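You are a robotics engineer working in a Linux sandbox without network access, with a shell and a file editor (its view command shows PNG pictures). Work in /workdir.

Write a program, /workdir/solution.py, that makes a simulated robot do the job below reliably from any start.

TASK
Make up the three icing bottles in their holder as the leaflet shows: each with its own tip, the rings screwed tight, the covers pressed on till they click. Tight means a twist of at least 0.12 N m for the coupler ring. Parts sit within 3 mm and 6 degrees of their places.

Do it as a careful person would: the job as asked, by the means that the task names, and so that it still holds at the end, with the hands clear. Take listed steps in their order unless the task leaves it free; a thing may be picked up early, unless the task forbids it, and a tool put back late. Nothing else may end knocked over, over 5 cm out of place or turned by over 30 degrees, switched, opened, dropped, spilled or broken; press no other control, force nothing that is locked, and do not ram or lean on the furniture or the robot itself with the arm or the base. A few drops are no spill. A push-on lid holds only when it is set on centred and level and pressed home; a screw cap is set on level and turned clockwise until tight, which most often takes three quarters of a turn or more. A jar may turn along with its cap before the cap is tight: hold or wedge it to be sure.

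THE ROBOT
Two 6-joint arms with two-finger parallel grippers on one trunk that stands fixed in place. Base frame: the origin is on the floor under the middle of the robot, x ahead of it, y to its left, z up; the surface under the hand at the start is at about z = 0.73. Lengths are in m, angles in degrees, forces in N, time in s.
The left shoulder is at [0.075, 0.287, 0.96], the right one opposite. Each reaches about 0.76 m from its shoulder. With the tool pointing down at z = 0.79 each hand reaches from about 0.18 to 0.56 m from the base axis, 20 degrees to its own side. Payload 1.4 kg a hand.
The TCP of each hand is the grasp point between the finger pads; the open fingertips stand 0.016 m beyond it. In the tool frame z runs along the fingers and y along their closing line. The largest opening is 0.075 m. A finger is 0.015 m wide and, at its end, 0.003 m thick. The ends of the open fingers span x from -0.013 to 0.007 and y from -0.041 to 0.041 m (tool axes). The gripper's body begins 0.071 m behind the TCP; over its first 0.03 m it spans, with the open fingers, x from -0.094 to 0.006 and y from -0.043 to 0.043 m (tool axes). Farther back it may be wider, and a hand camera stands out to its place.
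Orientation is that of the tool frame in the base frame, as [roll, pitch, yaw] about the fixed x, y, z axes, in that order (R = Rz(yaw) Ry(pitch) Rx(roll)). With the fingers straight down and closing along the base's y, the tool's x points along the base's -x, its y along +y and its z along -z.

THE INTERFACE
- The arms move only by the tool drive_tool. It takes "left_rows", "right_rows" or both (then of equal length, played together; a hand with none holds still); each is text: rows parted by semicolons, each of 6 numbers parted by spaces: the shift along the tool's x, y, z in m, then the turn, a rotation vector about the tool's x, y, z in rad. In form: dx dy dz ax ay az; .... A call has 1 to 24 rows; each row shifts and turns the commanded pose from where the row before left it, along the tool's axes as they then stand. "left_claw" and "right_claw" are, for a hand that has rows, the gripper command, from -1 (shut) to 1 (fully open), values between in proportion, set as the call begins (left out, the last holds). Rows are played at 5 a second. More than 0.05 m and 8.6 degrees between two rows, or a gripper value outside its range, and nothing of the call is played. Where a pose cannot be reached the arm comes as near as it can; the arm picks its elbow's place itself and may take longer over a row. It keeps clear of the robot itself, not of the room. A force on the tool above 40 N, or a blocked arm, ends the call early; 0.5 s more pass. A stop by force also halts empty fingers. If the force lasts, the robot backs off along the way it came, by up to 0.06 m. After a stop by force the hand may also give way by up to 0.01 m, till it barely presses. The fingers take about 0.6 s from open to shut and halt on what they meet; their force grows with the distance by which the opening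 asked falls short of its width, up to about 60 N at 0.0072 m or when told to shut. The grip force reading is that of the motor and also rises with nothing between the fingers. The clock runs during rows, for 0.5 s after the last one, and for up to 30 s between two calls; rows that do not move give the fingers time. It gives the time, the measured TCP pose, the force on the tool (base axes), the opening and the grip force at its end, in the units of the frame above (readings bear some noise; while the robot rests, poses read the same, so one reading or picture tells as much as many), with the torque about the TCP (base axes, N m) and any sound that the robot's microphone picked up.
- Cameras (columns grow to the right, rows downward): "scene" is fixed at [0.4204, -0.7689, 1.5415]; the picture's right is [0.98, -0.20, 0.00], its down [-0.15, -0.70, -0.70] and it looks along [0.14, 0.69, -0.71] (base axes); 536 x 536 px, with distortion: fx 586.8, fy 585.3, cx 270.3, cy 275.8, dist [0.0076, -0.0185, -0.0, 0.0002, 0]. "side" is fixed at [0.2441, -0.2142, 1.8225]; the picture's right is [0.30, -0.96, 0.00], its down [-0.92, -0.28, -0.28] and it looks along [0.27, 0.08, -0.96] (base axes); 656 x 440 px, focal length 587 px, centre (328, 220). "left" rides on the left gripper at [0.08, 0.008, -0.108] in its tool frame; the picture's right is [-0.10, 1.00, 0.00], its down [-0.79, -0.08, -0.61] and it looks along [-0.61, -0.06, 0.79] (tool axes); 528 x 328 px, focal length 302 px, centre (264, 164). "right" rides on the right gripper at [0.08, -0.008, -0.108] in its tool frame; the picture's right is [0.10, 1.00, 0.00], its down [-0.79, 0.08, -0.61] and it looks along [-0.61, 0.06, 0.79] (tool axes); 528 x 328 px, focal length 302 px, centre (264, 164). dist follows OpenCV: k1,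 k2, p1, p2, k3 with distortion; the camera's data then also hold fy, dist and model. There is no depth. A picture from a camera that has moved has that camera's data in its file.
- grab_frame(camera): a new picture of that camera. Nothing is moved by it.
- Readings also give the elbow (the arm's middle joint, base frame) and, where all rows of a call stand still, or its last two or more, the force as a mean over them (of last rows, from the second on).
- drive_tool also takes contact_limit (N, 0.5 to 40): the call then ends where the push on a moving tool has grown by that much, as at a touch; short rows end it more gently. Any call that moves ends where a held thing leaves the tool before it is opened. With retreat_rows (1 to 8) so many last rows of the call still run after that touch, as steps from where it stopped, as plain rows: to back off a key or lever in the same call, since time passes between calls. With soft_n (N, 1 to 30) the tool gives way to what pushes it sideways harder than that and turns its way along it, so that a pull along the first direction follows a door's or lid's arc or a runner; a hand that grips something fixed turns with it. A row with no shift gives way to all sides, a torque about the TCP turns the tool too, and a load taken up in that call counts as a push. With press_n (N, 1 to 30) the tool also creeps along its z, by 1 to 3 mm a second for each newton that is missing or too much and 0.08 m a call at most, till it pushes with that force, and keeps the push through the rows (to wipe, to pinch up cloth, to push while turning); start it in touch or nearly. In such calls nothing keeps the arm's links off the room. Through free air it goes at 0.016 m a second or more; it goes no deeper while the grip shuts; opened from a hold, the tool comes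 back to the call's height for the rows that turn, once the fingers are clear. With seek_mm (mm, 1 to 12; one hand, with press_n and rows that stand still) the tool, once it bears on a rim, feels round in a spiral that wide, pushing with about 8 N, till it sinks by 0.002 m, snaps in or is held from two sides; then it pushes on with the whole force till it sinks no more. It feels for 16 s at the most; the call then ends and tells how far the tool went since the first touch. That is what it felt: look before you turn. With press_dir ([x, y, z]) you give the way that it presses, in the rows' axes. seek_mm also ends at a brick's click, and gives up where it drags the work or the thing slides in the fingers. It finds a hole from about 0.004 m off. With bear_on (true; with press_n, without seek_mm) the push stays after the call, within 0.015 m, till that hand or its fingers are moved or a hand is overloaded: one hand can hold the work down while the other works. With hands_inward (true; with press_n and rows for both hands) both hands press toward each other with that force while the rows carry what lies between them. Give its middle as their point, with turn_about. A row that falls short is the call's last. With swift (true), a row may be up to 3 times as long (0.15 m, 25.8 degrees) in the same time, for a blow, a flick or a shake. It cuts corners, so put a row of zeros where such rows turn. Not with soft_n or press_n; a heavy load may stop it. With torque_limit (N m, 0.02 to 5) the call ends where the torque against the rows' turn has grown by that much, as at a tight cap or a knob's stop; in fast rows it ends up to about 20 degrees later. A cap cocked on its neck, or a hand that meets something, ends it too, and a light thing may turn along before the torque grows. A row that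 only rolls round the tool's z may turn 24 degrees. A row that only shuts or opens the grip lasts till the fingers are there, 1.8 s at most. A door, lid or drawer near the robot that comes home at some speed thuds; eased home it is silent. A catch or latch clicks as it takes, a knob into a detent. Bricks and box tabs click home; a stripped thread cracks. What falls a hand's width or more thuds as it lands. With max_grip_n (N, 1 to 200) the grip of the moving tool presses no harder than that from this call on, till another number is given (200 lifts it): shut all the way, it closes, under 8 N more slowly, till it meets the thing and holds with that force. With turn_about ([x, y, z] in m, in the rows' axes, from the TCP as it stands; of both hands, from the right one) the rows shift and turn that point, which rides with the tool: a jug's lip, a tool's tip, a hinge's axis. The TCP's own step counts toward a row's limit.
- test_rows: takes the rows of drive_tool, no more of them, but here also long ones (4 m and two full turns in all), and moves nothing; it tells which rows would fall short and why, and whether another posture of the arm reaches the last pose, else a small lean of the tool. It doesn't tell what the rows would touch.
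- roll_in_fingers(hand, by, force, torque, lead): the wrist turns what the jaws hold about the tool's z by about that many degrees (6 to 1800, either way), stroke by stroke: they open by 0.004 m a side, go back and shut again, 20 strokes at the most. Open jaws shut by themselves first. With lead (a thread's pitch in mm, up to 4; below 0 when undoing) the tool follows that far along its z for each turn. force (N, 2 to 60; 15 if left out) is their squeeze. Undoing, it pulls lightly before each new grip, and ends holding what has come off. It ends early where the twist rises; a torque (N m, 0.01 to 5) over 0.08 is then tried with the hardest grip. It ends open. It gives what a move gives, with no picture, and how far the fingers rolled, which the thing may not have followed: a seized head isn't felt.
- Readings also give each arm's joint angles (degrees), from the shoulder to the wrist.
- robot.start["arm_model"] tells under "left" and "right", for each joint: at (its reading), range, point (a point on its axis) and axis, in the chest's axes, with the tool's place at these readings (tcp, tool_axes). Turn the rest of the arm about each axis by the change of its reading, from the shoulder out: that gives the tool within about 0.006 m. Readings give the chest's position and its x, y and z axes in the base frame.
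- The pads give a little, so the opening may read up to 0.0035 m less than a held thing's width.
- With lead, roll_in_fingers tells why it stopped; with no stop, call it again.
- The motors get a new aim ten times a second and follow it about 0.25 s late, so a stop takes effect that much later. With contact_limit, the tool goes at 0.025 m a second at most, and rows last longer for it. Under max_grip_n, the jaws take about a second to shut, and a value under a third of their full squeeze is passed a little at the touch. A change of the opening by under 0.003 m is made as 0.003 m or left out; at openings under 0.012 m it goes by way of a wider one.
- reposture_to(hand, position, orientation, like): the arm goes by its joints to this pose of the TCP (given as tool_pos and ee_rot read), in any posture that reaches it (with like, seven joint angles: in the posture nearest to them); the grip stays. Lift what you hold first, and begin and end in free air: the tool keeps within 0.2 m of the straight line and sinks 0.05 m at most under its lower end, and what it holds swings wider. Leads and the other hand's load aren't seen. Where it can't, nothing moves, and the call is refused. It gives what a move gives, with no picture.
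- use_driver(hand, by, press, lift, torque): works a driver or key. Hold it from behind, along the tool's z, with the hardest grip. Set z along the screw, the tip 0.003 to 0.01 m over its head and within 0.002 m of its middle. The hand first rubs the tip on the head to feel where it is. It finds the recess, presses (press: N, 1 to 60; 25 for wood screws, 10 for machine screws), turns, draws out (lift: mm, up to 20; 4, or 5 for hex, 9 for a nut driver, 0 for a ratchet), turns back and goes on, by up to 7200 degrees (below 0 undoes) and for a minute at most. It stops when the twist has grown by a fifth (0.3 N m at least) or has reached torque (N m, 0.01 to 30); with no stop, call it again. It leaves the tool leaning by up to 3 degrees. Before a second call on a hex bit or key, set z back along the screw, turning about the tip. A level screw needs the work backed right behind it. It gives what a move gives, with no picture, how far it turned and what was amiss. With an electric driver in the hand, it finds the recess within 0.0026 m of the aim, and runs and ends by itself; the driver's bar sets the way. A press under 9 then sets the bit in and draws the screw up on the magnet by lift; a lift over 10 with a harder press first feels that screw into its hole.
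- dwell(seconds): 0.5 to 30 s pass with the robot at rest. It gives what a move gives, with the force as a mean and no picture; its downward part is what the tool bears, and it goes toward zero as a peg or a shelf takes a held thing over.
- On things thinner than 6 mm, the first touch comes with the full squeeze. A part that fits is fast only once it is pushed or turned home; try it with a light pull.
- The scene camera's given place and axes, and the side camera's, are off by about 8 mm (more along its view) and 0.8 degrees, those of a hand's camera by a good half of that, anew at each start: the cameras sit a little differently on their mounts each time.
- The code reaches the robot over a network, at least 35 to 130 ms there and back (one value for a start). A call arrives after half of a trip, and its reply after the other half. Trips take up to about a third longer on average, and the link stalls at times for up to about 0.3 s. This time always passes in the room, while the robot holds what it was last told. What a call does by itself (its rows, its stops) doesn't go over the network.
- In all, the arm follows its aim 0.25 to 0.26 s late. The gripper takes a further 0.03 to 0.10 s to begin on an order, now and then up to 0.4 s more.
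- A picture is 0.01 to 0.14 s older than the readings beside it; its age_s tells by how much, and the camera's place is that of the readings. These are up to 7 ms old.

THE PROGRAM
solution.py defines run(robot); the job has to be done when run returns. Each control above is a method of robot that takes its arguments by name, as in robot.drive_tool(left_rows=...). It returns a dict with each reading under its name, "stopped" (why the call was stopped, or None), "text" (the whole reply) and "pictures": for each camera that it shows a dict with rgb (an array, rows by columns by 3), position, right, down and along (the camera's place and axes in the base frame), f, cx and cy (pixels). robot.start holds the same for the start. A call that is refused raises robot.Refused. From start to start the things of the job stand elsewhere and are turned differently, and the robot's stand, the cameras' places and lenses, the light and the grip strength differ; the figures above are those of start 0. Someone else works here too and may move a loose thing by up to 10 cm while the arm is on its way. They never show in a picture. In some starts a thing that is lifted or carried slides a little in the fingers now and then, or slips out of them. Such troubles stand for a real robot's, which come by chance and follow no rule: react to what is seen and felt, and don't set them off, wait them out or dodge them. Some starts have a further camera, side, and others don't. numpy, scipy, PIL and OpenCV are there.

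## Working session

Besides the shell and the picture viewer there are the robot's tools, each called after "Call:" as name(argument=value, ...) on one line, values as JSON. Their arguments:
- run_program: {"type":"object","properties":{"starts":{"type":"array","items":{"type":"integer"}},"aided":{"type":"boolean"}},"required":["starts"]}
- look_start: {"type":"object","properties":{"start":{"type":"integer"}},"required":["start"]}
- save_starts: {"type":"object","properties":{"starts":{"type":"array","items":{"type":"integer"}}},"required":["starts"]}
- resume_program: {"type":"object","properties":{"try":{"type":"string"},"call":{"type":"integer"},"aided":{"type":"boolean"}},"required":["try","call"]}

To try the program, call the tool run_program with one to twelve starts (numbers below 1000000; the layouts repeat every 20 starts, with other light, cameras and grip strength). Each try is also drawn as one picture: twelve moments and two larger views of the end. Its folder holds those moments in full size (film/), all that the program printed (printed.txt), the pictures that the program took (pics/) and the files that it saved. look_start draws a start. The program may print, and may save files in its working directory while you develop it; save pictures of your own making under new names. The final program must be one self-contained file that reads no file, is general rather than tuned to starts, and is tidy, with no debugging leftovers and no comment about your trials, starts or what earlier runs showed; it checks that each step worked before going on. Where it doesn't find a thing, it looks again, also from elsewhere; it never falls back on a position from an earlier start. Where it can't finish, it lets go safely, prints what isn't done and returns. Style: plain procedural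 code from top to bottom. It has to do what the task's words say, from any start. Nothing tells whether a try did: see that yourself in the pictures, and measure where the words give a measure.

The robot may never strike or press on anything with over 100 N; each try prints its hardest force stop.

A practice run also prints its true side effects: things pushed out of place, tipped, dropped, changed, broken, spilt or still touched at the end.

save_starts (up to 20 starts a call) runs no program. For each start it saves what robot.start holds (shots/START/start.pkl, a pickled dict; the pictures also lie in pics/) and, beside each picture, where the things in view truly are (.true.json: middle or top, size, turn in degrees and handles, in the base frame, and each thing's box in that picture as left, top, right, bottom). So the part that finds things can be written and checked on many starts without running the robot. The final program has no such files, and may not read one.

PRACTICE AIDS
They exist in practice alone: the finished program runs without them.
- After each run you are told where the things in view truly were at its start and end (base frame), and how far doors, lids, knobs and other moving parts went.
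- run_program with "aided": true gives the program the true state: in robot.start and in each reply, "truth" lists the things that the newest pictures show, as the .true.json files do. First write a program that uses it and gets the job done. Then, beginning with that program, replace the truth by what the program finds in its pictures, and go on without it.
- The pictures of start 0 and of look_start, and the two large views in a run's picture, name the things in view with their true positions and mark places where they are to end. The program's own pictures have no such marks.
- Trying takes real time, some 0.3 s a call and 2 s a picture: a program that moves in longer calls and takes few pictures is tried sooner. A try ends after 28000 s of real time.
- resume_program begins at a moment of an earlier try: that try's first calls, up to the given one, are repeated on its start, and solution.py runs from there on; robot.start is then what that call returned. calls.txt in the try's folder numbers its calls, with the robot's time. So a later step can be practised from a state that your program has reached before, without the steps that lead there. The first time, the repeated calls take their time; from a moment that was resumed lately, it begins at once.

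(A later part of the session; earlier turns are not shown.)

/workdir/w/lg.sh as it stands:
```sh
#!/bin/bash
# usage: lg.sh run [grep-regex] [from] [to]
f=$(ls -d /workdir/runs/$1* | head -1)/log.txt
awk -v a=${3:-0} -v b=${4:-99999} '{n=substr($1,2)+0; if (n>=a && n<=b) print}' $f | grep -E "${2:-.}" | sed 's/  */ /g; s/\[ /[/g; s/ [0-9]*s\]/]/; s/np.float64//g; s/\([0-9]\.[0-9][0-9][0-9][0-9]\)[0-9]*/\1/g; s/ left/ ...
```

```bash
cd /workdir; for s in 200 201 202 203 204 205 206 207 208 209 211 212; do echo "== $s  clicks: $(grep -c 'heard: snap' runs/025_start$s/log.txt) tight: $(grep -c 'twist_tight.*True' runs/025_start$s/log.txt)"; W=110 w/lg.sh 025_start$s 'TROUBLE|recall|REPLY|FAULT' | grep -v "heard: snap\|twist against\|torque" | sed 's/TROUBLE/T/' | tr '\n' ' ' | cut -c1-1100; echo; done
```

```text
== 200  clicks: 0 tight: 0
[226] FAULT drop silver tip [230] T the silver tip slipped out [286] FAULT drop gold tip [290] T the gold tip slipped out [329] T the gold tip is not to be found [367] T the gold tip is not to be found [405] T the gold tip is not to be found [443] T the gold tip is not to be found [481] T the gold tip is not to be found [519] T the gold tip is not to be found 

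== 201  clicks: 3 tight: 3
[606] FAULT interrupt ring 1 22 [606] T injected [675] FAULT drop ring 2 [679] T the ring 2 slipped out [840] FAULT drop cover 3 [844] T the cover 3 slipped out 

== 202  clicks: 3 tight: 3
[86] FAULT drop green bottle [89] T the green bottle slipped out [242] FAULT drop silver tip [246] T the silver tip slipped out [304] FAULT drop gold tip [308] T the gold tip slipped out [368] FAULT drop ring 2 [372] T the ring 2 slipped out [464] FAULT interrupt ring 2 23 [464] T injected [728] FAULT drop ring 1 [732] T the ring 1 slipped out [830] FAULT interrupt ring 1 23 [830] T injected [981] T the cover 1 is not where it was [1034] FAULT interrupt cover 1 32 [1034] T injected 

== 203  clicks: 1 tight: 3
[26] FAULT handover yellow bottle [38] FAULT drop yellow bottle [41] T the yellow bottle slipped out [204] FAULT drop black tip [208] T the black tip slipped out [255] T the silver tip is not where it was [304] FAULT handover gold tip [314] FAULT drop gold tip [318] T the gold tip slipped out [768] FAULT interrupt ring 1 23 [768] T injected [857] REPLY drive_tool stopped in row 22 (left hand): the held thing L the tool; the commanded pose is now the [939] REPLY drive_tool stopped in row 14 (right hand): the arm was blocked; the commanded pose is now the meas [943] recall R [-4.3 -2.2 -14.9] [-1. 2.3 0.1] [957] FAULT drop cover 1 [961] T the cover 1 slipped out [1067] T the cover 1 does not go onto its seat [1175] T the cover 1 does not go onto its seat [1277] T the cover 1 does not go onto its seat [1282] REPLY drive_tool None ["right hand out of reach, approached as far as the arm can: row 13 (row 13: the  [1377] T the cover 1 does not go onto its seat [1493] T the cover 1 does not go onto its seat [1604] T the cover 1 does not go onto its seat [1609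] REPLY drive_tool None ["right h

== 204  clicks: 3 tight: 3
[129] FAULT drop pink bottle [132] T the pink bottle slipped out [186] FAULT handover black tip [349] FAULT drop ring 2 [353] T the ring 2 slipped out [532] FAULT drop ring 3 [536] T the ring 3 slipped out [726] FAULT drop ring 1 [730] T the ring 1 slipped out [960] REPLY drive_tool stopped in row 14 (right hand): the arm was blocked; the commanded pose is now the meas [964] recall R [-3.5 -2.6 -11.6] [-0.8 1.7 0.1] 

== 205  clicks: 0 tight: 0
[174] FAULT drop black tip [178] T the black tip slipped out [215] T the black tip is not to be found [251] T the black tip is not to be found [287] T the black tip is not to be found [323] T the black tip is not to be found [359] T the black tip is not to be found [395] T the black tip is not to be found 

== 206  clicks: 0 tight: 3
[85] FAULT drop green bottle [88] T the green bottle slipped out [649] FAULT drop ring 2 [653] T the ring 2 slipped out [854] FAULT drop cover 3 [858] T the cover 3 slipped out [941] T the cover 3 does not go onto its seat [1047] T the cover 3 does not go onto its seat [1146] T the cover 3 does not go onto its seat [1255] T the cover 3 does not go onto its seat [1283] T the cover 3 is not where it was [1359] T the cover 3 does not go onto its seat [1384] recall L [-0.1 0.3 -1. ] [1.4 -0.1 0.8] 

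== 207  clicks: 3 tight: 3
[26] FAULT handover yellow bottle [103] FAULT handover green bottle [113] FAULT drop green bottle [116] T the green bottle slipped out [298] FAULT handover gold tip [1011] FAULT interrupt cover 2 32 [1011] T injected [1029] REPLY drive_tool None ["left hand out of reach, approached as far as the arm can: row 1 (row 1: the arm [1030] T no free way for the L hand [1032] REPLY drive_tool None ["left hand out of reach, approached as far as the arm can: row 4 (row 4: the arm [1073] recall L [-4.4 2.7 -2. ] [0.9 1.6 0.2] 

== 208  clicks: 3 tight: 3
[462] REPLY drive_tool stopped in row 19 (right hand): the held thing L the tool; the commanded pose is now th [907] REPLY drive_tool stopped in row 14 (right hand): the arm was blocked; the commanded pose is now the meas [911] recall R [-2.4 -1.8 -14.2] [-0.8 1.7 0.1] 

== 209  clicks: 3 tight: 3
[37] FAULT drop yellow bottle [40] T the yellow bottle slipped out [454] REPLY drive_tool stopped in row 21 (right hand): the held thing L the tool; the commanded pose is now th [730] FAULT interrupt ring 1 24 [730] T injected [865] recall R [-7.2 1.2 -9.4] [-0. 1.7 0.2] [979] FAULT drop cover 1 [983] T the cover 1 slipped out 

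== 211  clicks: 3 tight: 3
[118] FAULT handover pink bottle [212] FAULT drop black tip [216] T the black tip slipped out [355] FAULT handover ring 2 [726] FAULT handover ring 1 [838] FAULT interrupt ring 1 23 [838] T injected [1036] FAULT interrupt cover 2 32 [1036] T injected 

== 212  clicks: 0 tight: 0
[184] REPLY drive_tool stopped in row 8 (right hand): the held thing L the tool; the commanded pose is now the [184] T the black tip slipped out [227] T the black tip is not to be found [269] T the black tip is not to be found [311] T the black tip is not to be found [353] T the black tip is not to be found [395] T the black tip is not to be found [437] T the black tip is not to be found 
```

```bash
cd /workdir && W=210 w/lg.sh 025_start212 . 172 192 | grep -v find; echo; W=210 w/lg.sh 025_start208 . 448 468 | grep -v "find\|look"; echo;  W=210 w/lg.sh 025_start207 . 1005 1040 | grep -v "find\|look"; W=200 w/lg.sh 025_start203 'c1 est' 955 975; W=200 w/lg.sh 025_start206 'c3 est' 855 875
```

```text
[174] look take R [1.3 -0.9 -0.5] [-0. 0.1 0.1] ho:74 bo:87 r2:85 r3:93 c3:90 yb:72 bt:80 gb:44 gt:77 1.2s
[174] bt est [521.6 -150.2 759. ] lean 0.0 true-est [0.4 0.2 -0. ] yaw -90.0 tilt 0
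[176] look take R [0.1 -0.5 -0. ] [-0.1 -0.1 -0.2] ho:78 bo:86 r2:86 r3:86 c3:94 yb:83 bt:77 st:54 gt:79 1.1s
[176] bt est [521.4 -150.1 758.9] lean 0.0 true-est [0.6 0.1 0.1] yaw -90.0 tilt 0
[180] settle (3) R at [516.2 -151.9 760.6] yaw 10.0 lean 154.9 miss [0.1 -0.9 0.4] [0. 0.1 -0. ] lag [-0.2 -0.7 -2.5] [-0.2 0.1 -0.1] F [0.4, 0.2, 0.9] w 48.3 g 0.1
[181] set_jaws (1) R at [516.5 -151.8 760.2] yaw 9.9 lean 154.8 lag [-0.5 -0.8 -2.1] [0. 0.3 0. ] F [1.5, 1.1, -0.1] w 23.2 g 8.7
[183] look take R [0.1 0.3 -0.2] [-0. -0. -0.] ho:77 bo:89 r2:81 r3:88 c3:94 yb:88 bt:79 st:54 gt:62 1.2s
[183] bt est [519.2 -149.8 775.8] lean 0.2 true-est [1.8 -0.2 -0.8] yaw -90.0 tilt 0
[184] REPLY drive_tool stopped in row 8 (right hand): the held thing L the tool; the commanded pose is now the measured one ['heard: thud', 'stopped in row 8 (right hand): the held thing left the tool; the comm
[184] TROUBLE the black tip slipped out
[186] free_hands (2) done
[188] look look_for_missing R [-1.1 1.3 -1. ] [-0. 0.1 0. ] ho:78 bo:81 r2:90 yb:84 gb:84 pb:81 gt:78 0.8s
[190] look look_for_missing R [-1.9 0.6 0.2] [-0.1 -0. 0.2] ho:76 bo:82 yb:83 gb:81 pb:81 gt:73 1.4s

[449] settle (4) R at [529.8 -60.8 857.3] yaw 80.0 lean 155.0 miss [-1. -0.1 -1. ] [-0. 0. 0.] lag [0.9 -1.3 0.2] [-0. -0.4 -0.2] F [-1.6, -0.9, -0.2] w 52.1 g 0.0
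[450] set_jaws (1) R at [530. -61.5 859.1] yaw 80.0 lean 154.9 lag [0.7 -0.6 -1.7] [-0.1 -0.3 -0.2] F [2.0, 0.4, 0.9] w 37.0 g 11.8
[451] move (1) push 2 Mz 0.12 R at [522.3 -52.3 858. ] yaw -18.6 lean 155.5 miss [1.4 0.4 -1.7] [-0.2 -0.4 -1.4] lag [-3.3 -1.6 -10.6] [-0.8 1.2 -1.4] F [-1.0, -0.5, 1.4] w 36.7 g 11.6
[455] r3 est [532.3 -47.5 843.6] lean 0.6 true-est [-0.3 0.5 0.4] yaw -174.0 tilt 0
[460] settle (5) R at [528.9 -60.6 854.3] yaw 79.9 lean 155.0 miss [-0. -0.3 1.3] [-0.1 -0.2 0.1] lag [1.5 -1.1 5.4] [0.1 -0.8 -0.3] F [0.1, -0.9, -0.2] w 51.6 g 0.1
[461] set_jaws (1) R at [528.7 -60.6 856.6] yaw 79.7 lean 155.0 lag [1.7 -1.1 3.1] [0.2 -0.5 -0.1] F [0.5, -0.2, 0.2] w 35.6 g 9.4
[462] REPLY drive_tool stopped in row 19 (right hand): the held thing L the tool; the commanded pose is now the measured one ['stopped in row 19 (right hand): the held thing left the tool; the commanded pose is
[463] move (2) push 2 Mz 0.01 R at [500.8 -53.3 855.7] yaw -7.4 lean 159.7 miss [22.8 1.5 -0.1] [-0.1 -4.9 -12.5] lag [-1.3 0.3 -0.6] [-0.2 0.2 0. ] F [-1.7, -0.3, 0.8] w 0.0 g 0.1
[467] r3 est [531.7 -47.4 843.7] lean 0.6 true-est [0.3 0.4 0.3] yaw -170.0 tilt 0

[1005] c2 est [533.7 35.4 885.6] lean 0.2 true-est [-0.7 -0.4 0.4] yaw -150.0 tilt 0
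[1007] c2 est [533.7 35.3 885.5] lean 0.2 true-est [-0.7 -0.3 0.5] yaw -150.0 tilt 0
[1011] settle (4) L at [529.1 37. 895.9] yaw -30.1 lean 154.7 miss [0.2 -0.6 0.1] [0.1 0.3 0.1] lag [-0.8 -2.2 5.3] [-0.8 -1.1 0.4] F [0.7, -0.9, 1.0] w 34.0 g 0.1
[1011] FAULT interrupt cover 2 32
[1011] TROUBLE injected
[1013] free_hands (2) done
[1014] plan_strokes (0) L 25 -10..-50
[1017] c2 est [533.8 35.3 885.5] lean 0.2 true-est [-0.8 -0.3 0.5] yaw -150.0 tilt 0
[1019] c2 est [533.8 35.3 885.5] lean 0.1 true-est [-0.8 -0.3 0.5] yaw -150.0 tilt 0
[1023] settle (4) L at [529.9 35.8 895.7] yaw -30.1 lean 154.9 miss [-0.6 0.7 0.3] [0. 0.1 0.1] lag [-1.4 -0.5 5. ] [-0.6 -0.9 0.3] F [-0.5, 0.7, -0.9] w 34.0 g 0.0
[1024] set_jaws (1) L at [529.6 36. 897.3] yaw -30.0 lean 155.0 lag [-1.1 -0.7 3.4] [-0.6 -1. 0.2] F [-0.5, 0.2, -0.8] w 19.5 g 9.7
[1025] REPLY drive_tool None ['heard: snap']
[1025] play (1) press 12 clicks 2 L at [531.5 36.9 895.8] yaw -30.2 lean 156.1 lag [-6.3 1.9 -9.3] [0.3 0.8 0.2] F [-3.2, 1.4, 0.6] w 19.1 g 19.0
[1028] PART cover 1 cp 1028
[1029] REPLY drive_tool None ["left hand out of reach, approached as far as the arm can: row 1 (row 1: the arm can't take that pose from this posture; short by 0.008 m and 1.0 degrees)"]
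[1030] TROUBLE no free way for the L hand
[1032] REPLY drive_tool None ["left hand out of reach, approached as far as the arm can: row 4 (row 4: the arm can't take that pose from this posture; short by 0.012 m and 0.0 degrees)"]
[1033] free_hands (3) done
[1034] plan_carry (0) cover 1 ('right', np.int64(45), np.int64(0), np.int64(40))
[1037] c1 est [448. -285.3 748. ] lean 0.0 true-est [-1. 0.3 0. ] yaw 180.0 tilt 0
[1039] c1 est [447.3 -285.8 747.9] lean 0.0 true-est [-0.3 0.8 0.1] yaw 180.0 tilt 0
[957] c1 est [516.4 -285.7 762.6] lean 0.7 true-est [0.6 0.7 0.4] yaw -180.0 tilt 1
[971] find (0) cover 1 beat 0.00 -> 0.83 c1 est [474.7 -304.5 747.8] lean 0.0 true-est [-2.7 2.5 0.2] yaw 41.0 tilt 180
[975] c1 est [474.5 -304.1 747.8] lean 0.0 true-est [-2.5 2.1 0.2] yaw 41.0 tilt 180
[862] find (0) cover 3 beat 0.00 -> 0.80 c3 est [547.1 -285.3 747.9] lean 0.0 true-est [-3.1 -0.7 0.1] yaw -2.0 tilt 180
[866] c3 est [547. -285.8 747.9] lean 0.0 true-est [-3. -0.2 0.1] yaw -2.0 tilt 180
[868] c3 est [546.7 -285.9 747.9] lean 0.0 true-est [-2.7 -0.1 0.1] yaw -2.0 tilt 180
[874] c3 est [544.8 -286.2 762. ] lean 0.8 true-est [-2.8 -0.8 0. ] yaw -2.0 tilt 179
```

```bash
cd /workdir && ls runs/025_start212/ov | sed -n '/018[0-9]\|019[0-9]/p'; ls runs/025_start206/ov | sed -n '/08[5-7][0-9]/p'
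```

```text
0183_r_take.jpg
0188_r_look_for_missing.jpg
0190_r_look_for_missing.jpg
0193_l_look_for_missing.jpg
0196_r_look_for_missing.jpg
0198_r_look_for_missing.jpg
0854_r_take.jpg
0862_r_look_for_missing.jpg
0866_r_take.jpg
0868_r_take.jpg
0874_r_take.jpg
0876_r_put.jpg
0879_r_put.jpg
```

```bash
cd /workdir && ls && cat mk.sh && wc -l src/*.py && cat src/a_model.py src/b_filter.py
```

```text
__pycache__
mk.sh
old
pics
runs
shots
solution.py
src
start0
w
#!/bin/bash
# mk.sh final | dev [checkpoint [steps]]
cd /workdir/src; F="a_model.py b_filter.py c_move.py d_look.py d_plan.py e_work.py"
if [ "$1" = final ]; then cat $F > ../solution.py; else cat $F dev.py hooks.py > ../solution.py; echo "RESUME = '${2:+/workdir/runs/$2}'; STEPS = ${3:-0}" >> ../solution.py; fi
python3 -m py_compile ../solution.py && python3 -m pyflakes ../solution.py 2>/dev/null | head
  178 src/a_model.py
  357 src/b_filter.py
  163 src/c_move.py
  170 src/d_look.py
  184 src/d_plan.py
   51 src/dev.py
  404 src/e_work.py
   24 src/exp1.py
   81 src/exp2.py
   15 src/exp3.py
   74 src/hooks.py
   27 src/inject.py
    9 src/run1.py
   17 src/run2.py
    7 src/run3.py
   31 src/run4.py
   14 src/run5.py
   19 src/run6.py
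   17 src/run7.py
 1842 total
"""Make up three icing bottles in their holder.

The hand cameras match outlines of the known parts to the edges in their pictures. One filter
holds where every part is and how far each arm truly lies from its readings.
"""
import itertools
import re

import cv2
import numpy as np
from scipy.spatial.transform import Rotation

HANDS = ("left", "right")
UP = np.array([0.0, 0.0, 1.0])
TABLE = 0.73

# The leaflet: each bottle's tip, and the bottle's pocket counted leftward from the middle one.
LEAFLET = {"yellow": ("black", -1), "green": ("silver", 0), "pink": ("gold", 1)}

# ---------------------------------------------------------------- shapes (mm)

# Turned parts: (height, half flat side, radius, is a visible line), from the foot up the outside.
PROFILES = {
    "bottle": [(0, 13.5, 0, 0), (0, 13.5, 8.3, 0), (71.7, 13.5, 8.3, 1), (79.8, 13.5, 8.3, 0),
               (86.8, 0, 17, 0), (86.9, 0, 14.3, 0), (99, 0, 14.3, 0), (99, 0, 10, 0),
               (108.5, 0, 9, 0), (110.5, 0, 7.8, 0), (110.5, 0, 5.7, 1), (100, 0, 5.7, 0)],
    "tip": [(0, 0, 0, 0), (0, 0, 14.2, 0), (1.5, 0, 14.1, 0), (1.6, 0, 12.4, 0), (10, 0, 11.7, 0),
            (41.7, 0, 4, 0), (41.7, 0, 3.2, 1), (40, 0, 3.2, 0)],
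    "ring": [(0, 0, 15.5, 0), (0, 0, 18.7, 0), (13.2, 0, 18.8, 0), (16.2, 0, 17.1, 0),
             (16.2, 0, 12.8, 1), (13, 0, 12.8, 0)],
    "cover": [(0, 0, 0, 0), (0, 0, 10.1, 0), (16.3, 0, 9.9, 0), (19.8, 0, 7.8, 0), (19.8, 0, 0, 0)],
}
HOLDER = (42, 128, 45)  # half depth, half length, height
POCKET_PITCH, POCKET_HALF, POCKET_FLOOR = 82, 23.3, 9
DOT_RADIUS, DOT_HEIGHT = 10, 23.2
BOARD = (118.8, 368.5, 8)
# A finger's outline in the tool frame: (x, distance out from its pad, z).
FINGER = np.array([(-39, 0, -24.6), (-6.9, 0, 14.4), (5, 0, 16), (5.9, 2.7, 16),
                   (6, 7.6, -11.5), (6.3, 20.5, -42.9)])
RADII = {"holder": 42, "bottle": 22, "tip": 13, "ring": 19, "cover": 10}
# Balls that hold each kind: (height of the centre, radius).
BALLS = {"holder": (23, 137), "bottle": (55, 63), "tip": (20, 26), "ring": (8, 21),
         "cover": (10, 16), "hand": (-60, 130), "board": (0, 0)}


# ---------------------------------------------------------------- poses

def pose(position=(0, 0, 0), turn=(0, 0, 0)):
    """The 4x4 pose of a position and a rotation vector or matrix."""
    out = np.eye(4)
    out[:3, :3] = turn if np.ndim(turn) == 2 else cv2.Rodrigues(np.array(turn, float))[0]
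    out[:3, 3] = position
    return out


def inverse(a):
    return pose(-a[:3, 3] @ a[:3, :3], a[:3, :3].T)


def carry(a, points):
    return np.asarray(points) @ a[:3, :3].T + a[:3, 3]


def nudged(a, twist):
    """Pose a, shifted and turned about its own origin along the base axes."""
    return pose(a[:3, 3] + twist[:3], pose(turn=twist[3:])[:3, :3] @ a[:3, :3])


def gap(a, b):
    """The twist that nudges pose a to pose b."""
    turn = Rotation.from_matrix(b[:3, :3] @ a[:3, :3].T).as_rotvec()
    return np.r_[b[:3, 3] - a[:3, 3], turn]


def raised(a, height):
    return pose(UP * height) @ a


def spun(degrees):
    return pose(turn=UP * np.radians(degrees))


def tool_at(position, yaw, tilt):
    """A tool that heads along yaw, its fingers tilted forward from straight down (degrees)."""
    down = pose(turn=(0, np.pi - np.radians(tilt), 0))
    return pose(position) @ spun(yaw) @ down


def heading(a):
    return np.degrees(np.arctan2(-a[0, 1], a[1, 1]))


def norm(a):
    return np.linalg.norm(a, axis=-1)


# ---------------------------------------------------------------- outlines and solids

def turned_mesh(kind, sides=48):
    angle = (np.arange(sides) + 0.5) * 2 * np.pi / sides
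    circle = np.c_[np.cos(angle), np.sin(angle)]
    return np.array([np.c_[flat * np.sign(circle) + radius * circle, np.full(sides, z)]
                     for z, flat, radius, _ in PROFILES[kind]])


MESHES = {kind: turned_mesh(kind) for kind in PROFILES}


def rectangle(y, half_x, half_y, z):
    return np.array([(sx * half_x, y + sy * half_y, z)
                     for sx, sy in ((-1, -1), (1, -1), (1, 1), (-1, 1))], float)


def outline(thing, eye):
    """Both ends of the lines that a thing may show to an eye, in its own frame (mm)."""
    kind = thing["kind"]
    if kind in PROFILES:
        here = MESHES[kind]
        beside = np.roll(here, -1, 1)
        normal = np.cross(beside[1:] - here[:-1], here[1:] - beside[:-1])
        middle = (here[1:] + here[:-1] + beside[1:] + beside[:-1]) / 4
        facing = (normal * (eye - middle)).sum(2) > 0
        marked = np.array([row[3] for row in PROFILES[kind][1:-1]], bool)[:, None]
        along = facing != np.roll(facing, 1, 1)
        around = (facing[1:] != facing[:-1]) | (marked & facing[1:])
        return (np.r_[here[:-1][along], here[1:-1][around]],
                np.r_[here[1:][along], beside[1:-1][around]])
    if kind == "hand":
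        fingers = [(FINGER + (0, thing["width"] * 500, 0)) * (1, sign, 1) for sign in (-1, 1)]
        return np.vstack([f[:-1] for f in fingers]), np.vstack([f[1:] for f in fingers])
    if kind == "board":
        start = rectangle(0, *BOARD)
        end = np.roll(start, -1, 0)
        middle = (start + end)[:, :2] / 2
        near = (middle * (eye[:2] - middle)).sum(1) > 0
        drop = np.outer(near, UP * BOARD[2])
        return start - drop, end - drop
    loops = [rectangle(0, *HOLDER[:2], 0), rectangle(0, *HOLDER)]
    angle = np.arange(24) * np.pi / 12
    for y in (-POCKET_PITCH, 0, POCKET_PITCH):
        loops.append(rectangle(y, POCKET_HALF, POCKET_HALF, HOLDER[2]))
        loops.append(np.c_[np.full(24, -HOLDER[0] - 0.3), y + DOT_RADIUS * np.cos(angle),
                           DOT_HEIGHT + DOT_RADIUS * np.sin(angle)])
    return (np.vstack(loops + loops[:1]),
            np.vstack([np.roll(loop, -1, 0) for loop in loops] + loops[1:2]))


def least(*values):
    return np.min(np.broadcast_arrays(*values), axis=0)


def depth_inside(thing, points):
    """About how deep points of a thing's own frame lie in it; negative outside (mm)."""
    kind = thing["kind"]
    x, y, z = np.abs(points[..., 0]), np.abs(points[..., 1]), points[..., 2]
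    if kind == "hand":
        x, out = points[..., 0], y - thing["width"] * 500
        thick = np.interp(z, (-60, -43, -11.5, 16), (27, 22, 8, 3))
        finger = least(out, thick - out, 6.5 - x, 16.5 - z, z + 75, (x + 20 - 0.85 * z) * 0.76,
                       x + 90)
        rack = least(8 - x, x + 94, np.maximum(45, thing["width"] * 500 + 27) - y, -52 - z, z + 101)
        wrist = least(40 - np.hypot(x + 45, y), -100 - z, z + 250)
        stalk = least(7 - np.hypot(y, z + 108), x, 80 - x)
        camera = 24 - np.sqrt((x - 86) ** 2 + y ** 2 + (z + 116) ** 2)
        return np.max([finger, rack, wrist, stalk, camera], axis=0)
    if kind == "board":
        return least(BOARD[0] - x, BOARD[1] - y, BOARD[2] - z)
    if kind == "holder":
        pocket = np.maximum(x, np.minimum(y, np.abs(y - POCKET_PITCH))) - POCKET_HALF
        return least(HOLDER[0] - x, HOLDER[1] - y, z, HOLDER[2] - z,
                     np.maximum(pocket, POCKET_FLOOR - z))
    rows = np.array(PROFILES[kind], float)
    flank = rows[1:np.argmax(rows[:, 0]) + 1]
    heights = flank[:, 0] + np.arange(len(flank)) * 1e-3
    flat, radius = np.interp(z, heights, flank[:, 1]), np.interp(z, heights, flank[:, 2])
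    wall = radius - np.hypot(np.maximum(x - flat, 0), np.maximum(y - flat, 0))
    hole = np.hypot(x, y) - rows[-1, 2] if kind == "ring" else np.inf
    return least(wall, z, heights[-1] - z, hole)


# ---------------------------------------------------------------- the arms

JOINTS = [0, 1, 3, 4, 5, 6]  # the third entry of the readings is no joint


def arm_chain(hand, angles):
    """The tool pose at these joint angles, and its twist for a radian of each joint."""
    moved, points, axes = hand["chest"], [], []
    for point, axis, change in zip(hand["points"], hand["axes"], np.radians(angles - hand["zero"])):
        points.append(carry(moved, point))
        axes.append(moved[:3, :3] @ axis)
        turn = pose(turn=axis * change)
        turn[:3, 3] = point - turn[:3, :3] @ point
        moved = moved @ turn
    tool = moved @ hand["tool"]
    return tool, np.r_[np.cross(axes, tool[:3, 3] - np.array(points)).T, np.array(axes).T]


def solve_arm(hand, goal, angles=None, bend=25):
    """Joint angles that put the tool at the goal with the elbow bent at least so far, or None."""
    angles = hand["zero"] if angles is None else angles
    low, high = hand["limits"].T.copy()
    low[2] = bend
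    for _ in range(20):
        tool, jacobian = arm_chain(hand, angles)
        miss = gap(tool, goal)
        if norm(miss[:3]) < 3e-4 and norm(miss[3:]) < 2e-3:
            return angles
        step = np.linalg.solve(jacobian.T @ jacobian + 1e-5 * np.eye(6), jacobian.T @ miss)
        step *= min(1, 0.4 / np.abs(step).max())
        angles = np.clip(angles + np.degrees(step), low, high)
    return None


def error_terms(hand, angles):
    """How the unknowns of an arm twist its tool: joint zeros, wrist, stand and passing play."""
    tool, jacobian = arm_chain(hand, angles)
    return np.hstack([jacobian, np.kron(np.eye(2), tool[:3, :3]), np.eye(6), np.eye(6)])


# ---------------------------------------------------------------- the filter

def spread(shift, turn):
    """Variances of a pose from its spread in mm and in degrees, each one value or three."""
    return np.r_[np.ones(3) * shift / 1000, np.ones(3) * np.radians(turn)] ** 2


PLAY = spread(0.9, 0.25)
ARM_DOUBT = np.r_[np.radians([0.6, 0.7, 0.7, 1.3, 1.3, 1.3]) ** 2,
                  spread(3, (1.2, 1.2, 2.5)), spread(4, 0.5), PLAY]


def add_frame(world, variances, **frame):
    """Enter a hand, camera or thing, with its unknowns, in the filter."""
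    size = len(world["doubt"])
    frame["slots"] = np.arange(size, size + len(variances))
    world["doubt"] = np.pad(world["doubt"], (0, len(variances)))
    world["doubt"][frame["slots"], frame["slots"]] = variances
    world["frames"].append(frame)
    return frame


def attach(world, thing, parent, link, variances):
    """Say anew where a thing is on its parent (None for the base), and how surely."""
    thing.update(parent=parent, link=link, known=True)
    slots = thing["slots"]
    world["doubt"][slots] = world["doubt"][:, slots] = 0
    world["doubt"][slots, slots] = variances


def loosen(world, thing, variances):
    world["doubt"][thing["slots"], thing["slots"]] += variances


def where(frame):
    """The best guess of a frame's true pose."""
    if frame["kind"] == "hand":
        return nudged(frame["read"], frame["terms"] @ frame["errors"])
    return frame["link"] if frame["parent"] is None else where(frame["parent"]) @ frame["link"]


def sensitivity(world, frame):
    """The twist of a frame about the base origin for a unit of each unknown."""
    out = np.zeros((6, len(world["doubt"])))
    while frame is not None:
        at = where(frame)
        is_hand = frame["kind"] == "hand"
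        own = frame["terms"] if is_hand else np.kron(np.eye(2), at[:3, :3])
        out[:, frame["slots"]] = np.r_[own[:3] + np.cross(at[:3, 3], own[3:].T).T, own[3:]]
        frame = None if is_hand else frame["parent"]
    return out


def correct(world, change):
    for frame in world["frames"]:
        step = change[frame["slots"]]
        if frame["kind"] == "hand":
            frame["errors"] = frame["errors"] + step
        else:
            frame["link"] = frame["link"] @ pose(step[:3], step[3:])


def snapshot(world):
    return [dict(frame) for frame in world["frames"]], world["doubt"].copy()


def restore(world, saved):
    for frame, old in zip(world["frames"], saved[0]):
        frame.update(old)
    world["doubt"] = saved[1].copy()


def known_things(world):
    return [frame for frame in world["frames"] if frame.get("known")]


def standing_things(world):
    return [thing for thing in known_things(world)
            if thing["parent"] is None or thing["parent"]["kind"] != "hand"]


# ---------------------------------------------------------------- pictures

CHANNELS = np.float32([[0.33, 0.33, 0.33], [1, -1, 0], [0.5, 0.5, -1]]).T


def camera_pose(picture):
    axes = np.array([picture["right"], picture["down"], picture["along"]]).T
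    return pose(picture["position"], Rotation.from_matrix(axes).as_matrix())


def make_view(picture, camera):
    smooth = cv2.GaussianBlur(picture["rgb"].astype(np.float32), (0, 0), 0.6)
    return {"camera": camera, "image": smooth, "focal": picture["f"],
            "centre": np.array([picture["cx"], picture["cy"]]) - 0.5}


def project(view, eye, points):
    local = carry(inverse(eye), points)
    return local[..., :2] / np.maximum(local[..., 2:], 1e-3) * view["focal"] + view["centre"]


def in_picture(view, pixels):
    size = view["image"].shape[1::-1]
    return ((pixels > 2) & (pixels < np.subtract(size, 3))).all(-1)


def covered_by(thing, at, eye, points, margin):
    """Which points a thing at this pose covers, seen from the eye, by more than a margin (mm)."""
    length = norm(eye[:3, 3] - points)
    ray = (eye[:3, 3] - points) / length[:, None]
    height, radius = np.array(BALLS[thing["kind"]]) / 1000
    offset = carry(at, UP * height) - points
    nearest = (offset * ray).sum(1)
    half = np.sqrt(np.maximum(radius ** 2 - norm(offset) ** 2 + nearest ** 2, 0))
    first, last = np.maximum(nearest - half, 0.001), np.minimum(nearest + half, length - 0.04)
    covered = first < last
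    if covered.any():
        steps = np.linspace(0, 1, min(60, int(radius / 0.0012))) ** 1.5
        along = first[covered, None] + (last - first)[covered, None] * steps
        inside = carry(inverse(at), points[covered, None] + along[..., None] * ray[covered, None])
        covered[covered.copy()] = depth_inside(thing, inside * 1000).max(1) > margin
    return covered


def hidden(world, eye, points, own=None):
    """Which points are covered, seen from the eye, by the known things or by a hand."""
    covered = np.zeros(len(points), bool)
    for thing in known_things(world) + [world[name] for name in HANDS]:
        if thing is not own or thing["kind"] != "hand":
            margin = 0.15 if thing is own else -0.8 if thing["kind"] == "hand" else 0
            rest = ~covered
            covered[rest] = covered_by(thing, where(thing), eye, points[rest], margin)
    return covered


def outline_points(view, eye, thing, at, spacing=2.5):
    """Points and directions along a thing's outline, about evenly spaced in the picture."""
    start, end = (carry(at, ends / 1000)
                  for ends in outline(thing, carry(inverse(at), eye[:3, 3]) * 1000))
    length = norm(project(view, eye, start) - project(view, eye, end))
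    length = np.minimum(length, norm(end - start) * (400 if thing["kind"] == "board" else 5000))
    total = np.r_[0, np.cumsum(length)]
    marks = np.arange(spacing / 2, total[-1], spacing)
    line = np.searchsorted(total, marks) - 1
    runs = (end - start)[line]
    points = start[line] + runs * ((marks - total[line]) / length[line])[:, None]
    return points, runs / norm(runs)[:, None]


def visible_outline(world, view, thing):
    """The part of a thing's outline that the picture should show, in the thing's own frame."""
    eye, at = where(view["camera"]), where(thing)
    points, runs = outline_points(view, eye, thing, at)
    keep = in_picture(view, project(view, eye, points)) & (carry(inverse(eye), points)[:, 2] > 0.04)
    keep[keep] = ~hidden(world, eye, points[keep], thing)
    return carry(inverse(at), points[keep]), runs[keep] @ at[:3, :3]


def pixels_and_normals(view, eye, points, runs):
    pixels = project(view, eye, points)
    along = project(view, eye, points + runs * 1e-4) - pixels
    along /= norm(along)[..., None] + 1e-12
    return pixels, along[..., ::-1] * (-1, 1)


def faintest_edge(thing):
    """The contrast at which an edge of this thing half counts: silver mirrors what is around it."""
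    return 0.03 if thing["name"] == "silver tip" else 0.06


def nearest_edges(view, pixels, normals, reach, faintest):
    """For each pixel, how far along its normal the likeliest edge lies, and how clear it is."""
    far = np.ceil(2.5 * reach) + 1
    steps = np.arange(-far, far + 0.1, 0.5)
    colours = 0
    for aside in (-1, 0, 1):
        spots = pixels + aside * normals[:, ::-1] * (1, -1)
        spots = (spots[:, None] + steps[:, None] * normals[:, None]).astype(np.float32)
        colours = colours + cv2.remap(view["image"], spots, None, cv2.INTER_LINEAR,
                                      borderMode=cv2.BORDER_REPLICATE) / 3
    slope = norm((colours[:, 2:] - colours[:, :-2]) @ CHANNELS)
    contrast = (slope / (colours[:, 1:-1].mean(2) + 25))[:, 1:-1] ** 2
    before, here, after = slope[:, :-2], slope[:, 1:-1], slope[:, 2:]
    clear = contrast / (contrast + faintest ** 2) * ((here >= after) & (here > before))
    offset = steps[2:-2] + 0.25 * np.clip(
        (before - after) / np.minimum(before - 2 * here + after, -1e-6), -1, 1)
    best = np.arange(len(pixels)), (clear * np.exp(-0.5 * (offset / reach) ** 2)).argmax(1)
    return offset[best], clear[best]


def outline_slack(eye, points, pixels):
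    """How far, as a twist, an outline may mislead: blur makes a thing seem nearer or farther."""
    middle = points.mean(0)
    about = np.eye(6)
    about[:3, 3:] = np.cross(np.eye(3), middle)
    size = norm(pixels - pixels.mean(0)).mean()
    ray = np.r_[middle - eye[:3, 3], 0, 0, 0] * (0.006 + 0.45 / size)
    turn = 0.15 + 20 / size
    return about @ np.diag(spread(0.15, turn)) @ about.T + np.outer(ray, ray)


def measure(world, view, thing, fit, first_reach):
    """Find the edges near a thing's outline, and how they depend on the filter's unknowns."""
    eye, at = where(view["camera"]), where(thing)
    points, runs = carry(at, fit["shown"][0]), fit["shown"][1] @ at[:3, :3].T
    points = points + fit["off"][:3] + np.cross(fit["off"][3:], points)
    pixels, normals = pixels_and_normals(view, eye, points, runs)
    local = carry(inverse(eye), points)
    pull = normals * view["focal"] / local[:, 2:]
    pull = np.c_[pull, -(pull * local[:, :2]).sum(1) / local[:, 2]] @ eye[:3, :3].T
    rows = np.c_[pull, np.cross(points, pull)]
    twist = sensitivity(world, thing) - sensitivity(world, view["camera"])
    slack = outline_slack(eye, points, pixels) * (thing["kind"] != "hand")
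    unsure = np.sqrt(((rows @ (twist @ world["doubt"] @ twist.T + slack)) * rows).sum(1).mean())
    reach = max(1, 0.7 * fit["reach"]) if "reach" in fit else np.clip(unsure, 1.5, first_reach)
    offset, clear = nearest_edges(view, pixels, normals, reach, faintest_edge(thing))
    fit.update(rows=rows, twist=twist, slack=slack, reach=reach, clear=clear,
               offset=offset + rows @ fit["off"], share=np.mean(clear * np.exp(-0.5 * offset ** 2)))


def match(world, view, things, reach=7, guess=0):
    """Update the filter so that these things' outlines lie on the picture's edges.

    Gives for each thing that is in sight the share of its outline that does, and its length.
    """
    prior, total = world["doubt"], np.zeros(len(world["doubt"])) + guess
    correct(world, total)
    fits = {thing["name"]: {"off": np.zeros(6)} for thing in things}
    for turn in range(7):
        seen = {}
        for thing in things:
            fit = fits[thing["name"]]
            if turn % 3 == 0:
                fit["shown"] = visible_outline(world, view, thing)
            if len(fit["shown"][0]) >= 8:
                measure(world, view, thing, fit, reach)
                seen[thing["name"]] = fit
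        step = np.zeros_like(total)
        for _ in range(3):
            weight, push = np.zeros_like(prior), np.zeros_like(total)
            for fit in seen.values():
                rows, twist, noise = fit["rows"], fit["twist"], fit["reach"]
                miss = (fit["offset"] - rows @ (twist @ step + fit["off"])) / noise
                weighted = rows.T * fit["clear"] / (1 + 2 * miss ** 2) ** 2 / (1.2 * noise) ** 2
                weighted = np.linalg.solve(np.eye(6) + weighted @ rows @ fit["slack"], weighted)
                fit["weighted"] = weighted
                weight += twist.T @ (weighted @ rows) @ twist
                push += twist.T @ (weighted @ fit["offset"])
            gain = np.linalg.solve(np.eye(len(prior)) + prior @ weight, prior)
            step = gain @ (push + weight @ total) - total
            for fit in seen.values():
                left = fit["offset"] - fit["rows"] @ (fit["twist"] @ step)
                fit["off"] = fit["slack"] @ (fit["weighted"] @ left)
        correct(world, step)
        total += step
    world["doubt"] = (gain + gain.T) / 2
    return {name: (fit["share"], len(fit["offset"])) for name, fit in seen.items()}


def overall(fits, things=None):
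    """The share of all the outlines, or of these things' outlines, that lies on edges."""
    names = fits if things is None else [thing["name"] for thing in things]
    chosen = [fits[name] for name in names if name in fits]
    return sum(share * size for share, size in chosen) / (sum(size for _, size in chosen) + 1e-9)


def edge_map(view, blur, faintest=0.06):
    """How strongly each pixel's edge runs, by doubled direction."""
    across, down = (cv2.Sobel(view["image"], cv2.CV_32F, *axis) / 8 @ CHANNELS
                    for axis in ((1, 0), (0, 1)))
    xx, yy, xy = (across ** 2).sum(2), (down ** 2).sum(2), (across * down).sum(2)
    scale = xx + yy + (0.8 * faintest * (view["image"].mean(2) + 25)) ** 2
    return cv2.GaussianBlur(np.dstack([xx - yy, 2 * xy]) / scale[..., None], (0, 0), blur)


def read_map(image, pixels):
    column = np.clip(np.rint(pixels[..., 0]), 0, image.shape[1] - 1).astype(int)
    row = np.clip(np.rint(pixels[..., 1]), 0, image.shape[0] - 1).astype(int)
    return image[row, column]


def edge_scores(view, edges, eye, points, runs, shifts):
    """How well an outline meets the edges for each of many shifts in space."""
    normals = pixels_and_normals(view, eye, points, runs)[1]
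    doubled = np.c_[normals[:, 0] ** 2 - normals[:, 1] ** 2, 2 * normals.prod(1)]
    pixels = project(view, eye, points + shifts.reshape(len(shifts), -1, 3))
    return ((read_map(edges, pixels) * doubled).sum(2) * in_picture(view, pixels)).mean(1)


def grid(*ranges):
    return np.array(list(itertools.product(*ranges)), float)


def rough_guess(world, view, things):
    """A change of the unknowns that brings these things, moving as one, near their edges."""
    eye = where(view["camera"])
    shown = [(where(thing), *visible_outline(world, view, thing)) for thing in things]
    points = np.vstack([carry(at, local) for at, local, _ in shown])
    runs = np.vstack([along @ at[:3, :3].T for at, _, along in shown])
    if len(points) < 8:
        return 0
    some = slice(None, None, len(points) // 250 + 1)
    points, runs = points[some], runs[some]
    twist = sensitivity(world, things[0]) - sensitivity(world, view["camera"])
    doubt = twist @ world["doubt"] @ twist.T + 1e-12 * np.eye(6)
    chance, middle, spreads = np.random.default_rng(0), np.zeros(6), doubt * 2
    for blur in (5, 4, 3, 2, 1.5):
        tried = chance.multivariate_normal(middle, spreads, 1000, check_valid="ignore")
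        shifts = tried[:, None, :3] + np.cross(tried[:, None, 3:], points)
        edges = edge_map(view, blur, faintest_edge(things[0]))
        scores = edge_scores(view, edges, eye, points, runs, shifts)
        best = tried[np.argsort(scores)[-25:]]
        middle, spreads = best.mean(0), np.cov(best.T) + 0.1 * spreads
    return world["doubt"] @ twist.T @ np.linalg.solve(doubt, middle)
```

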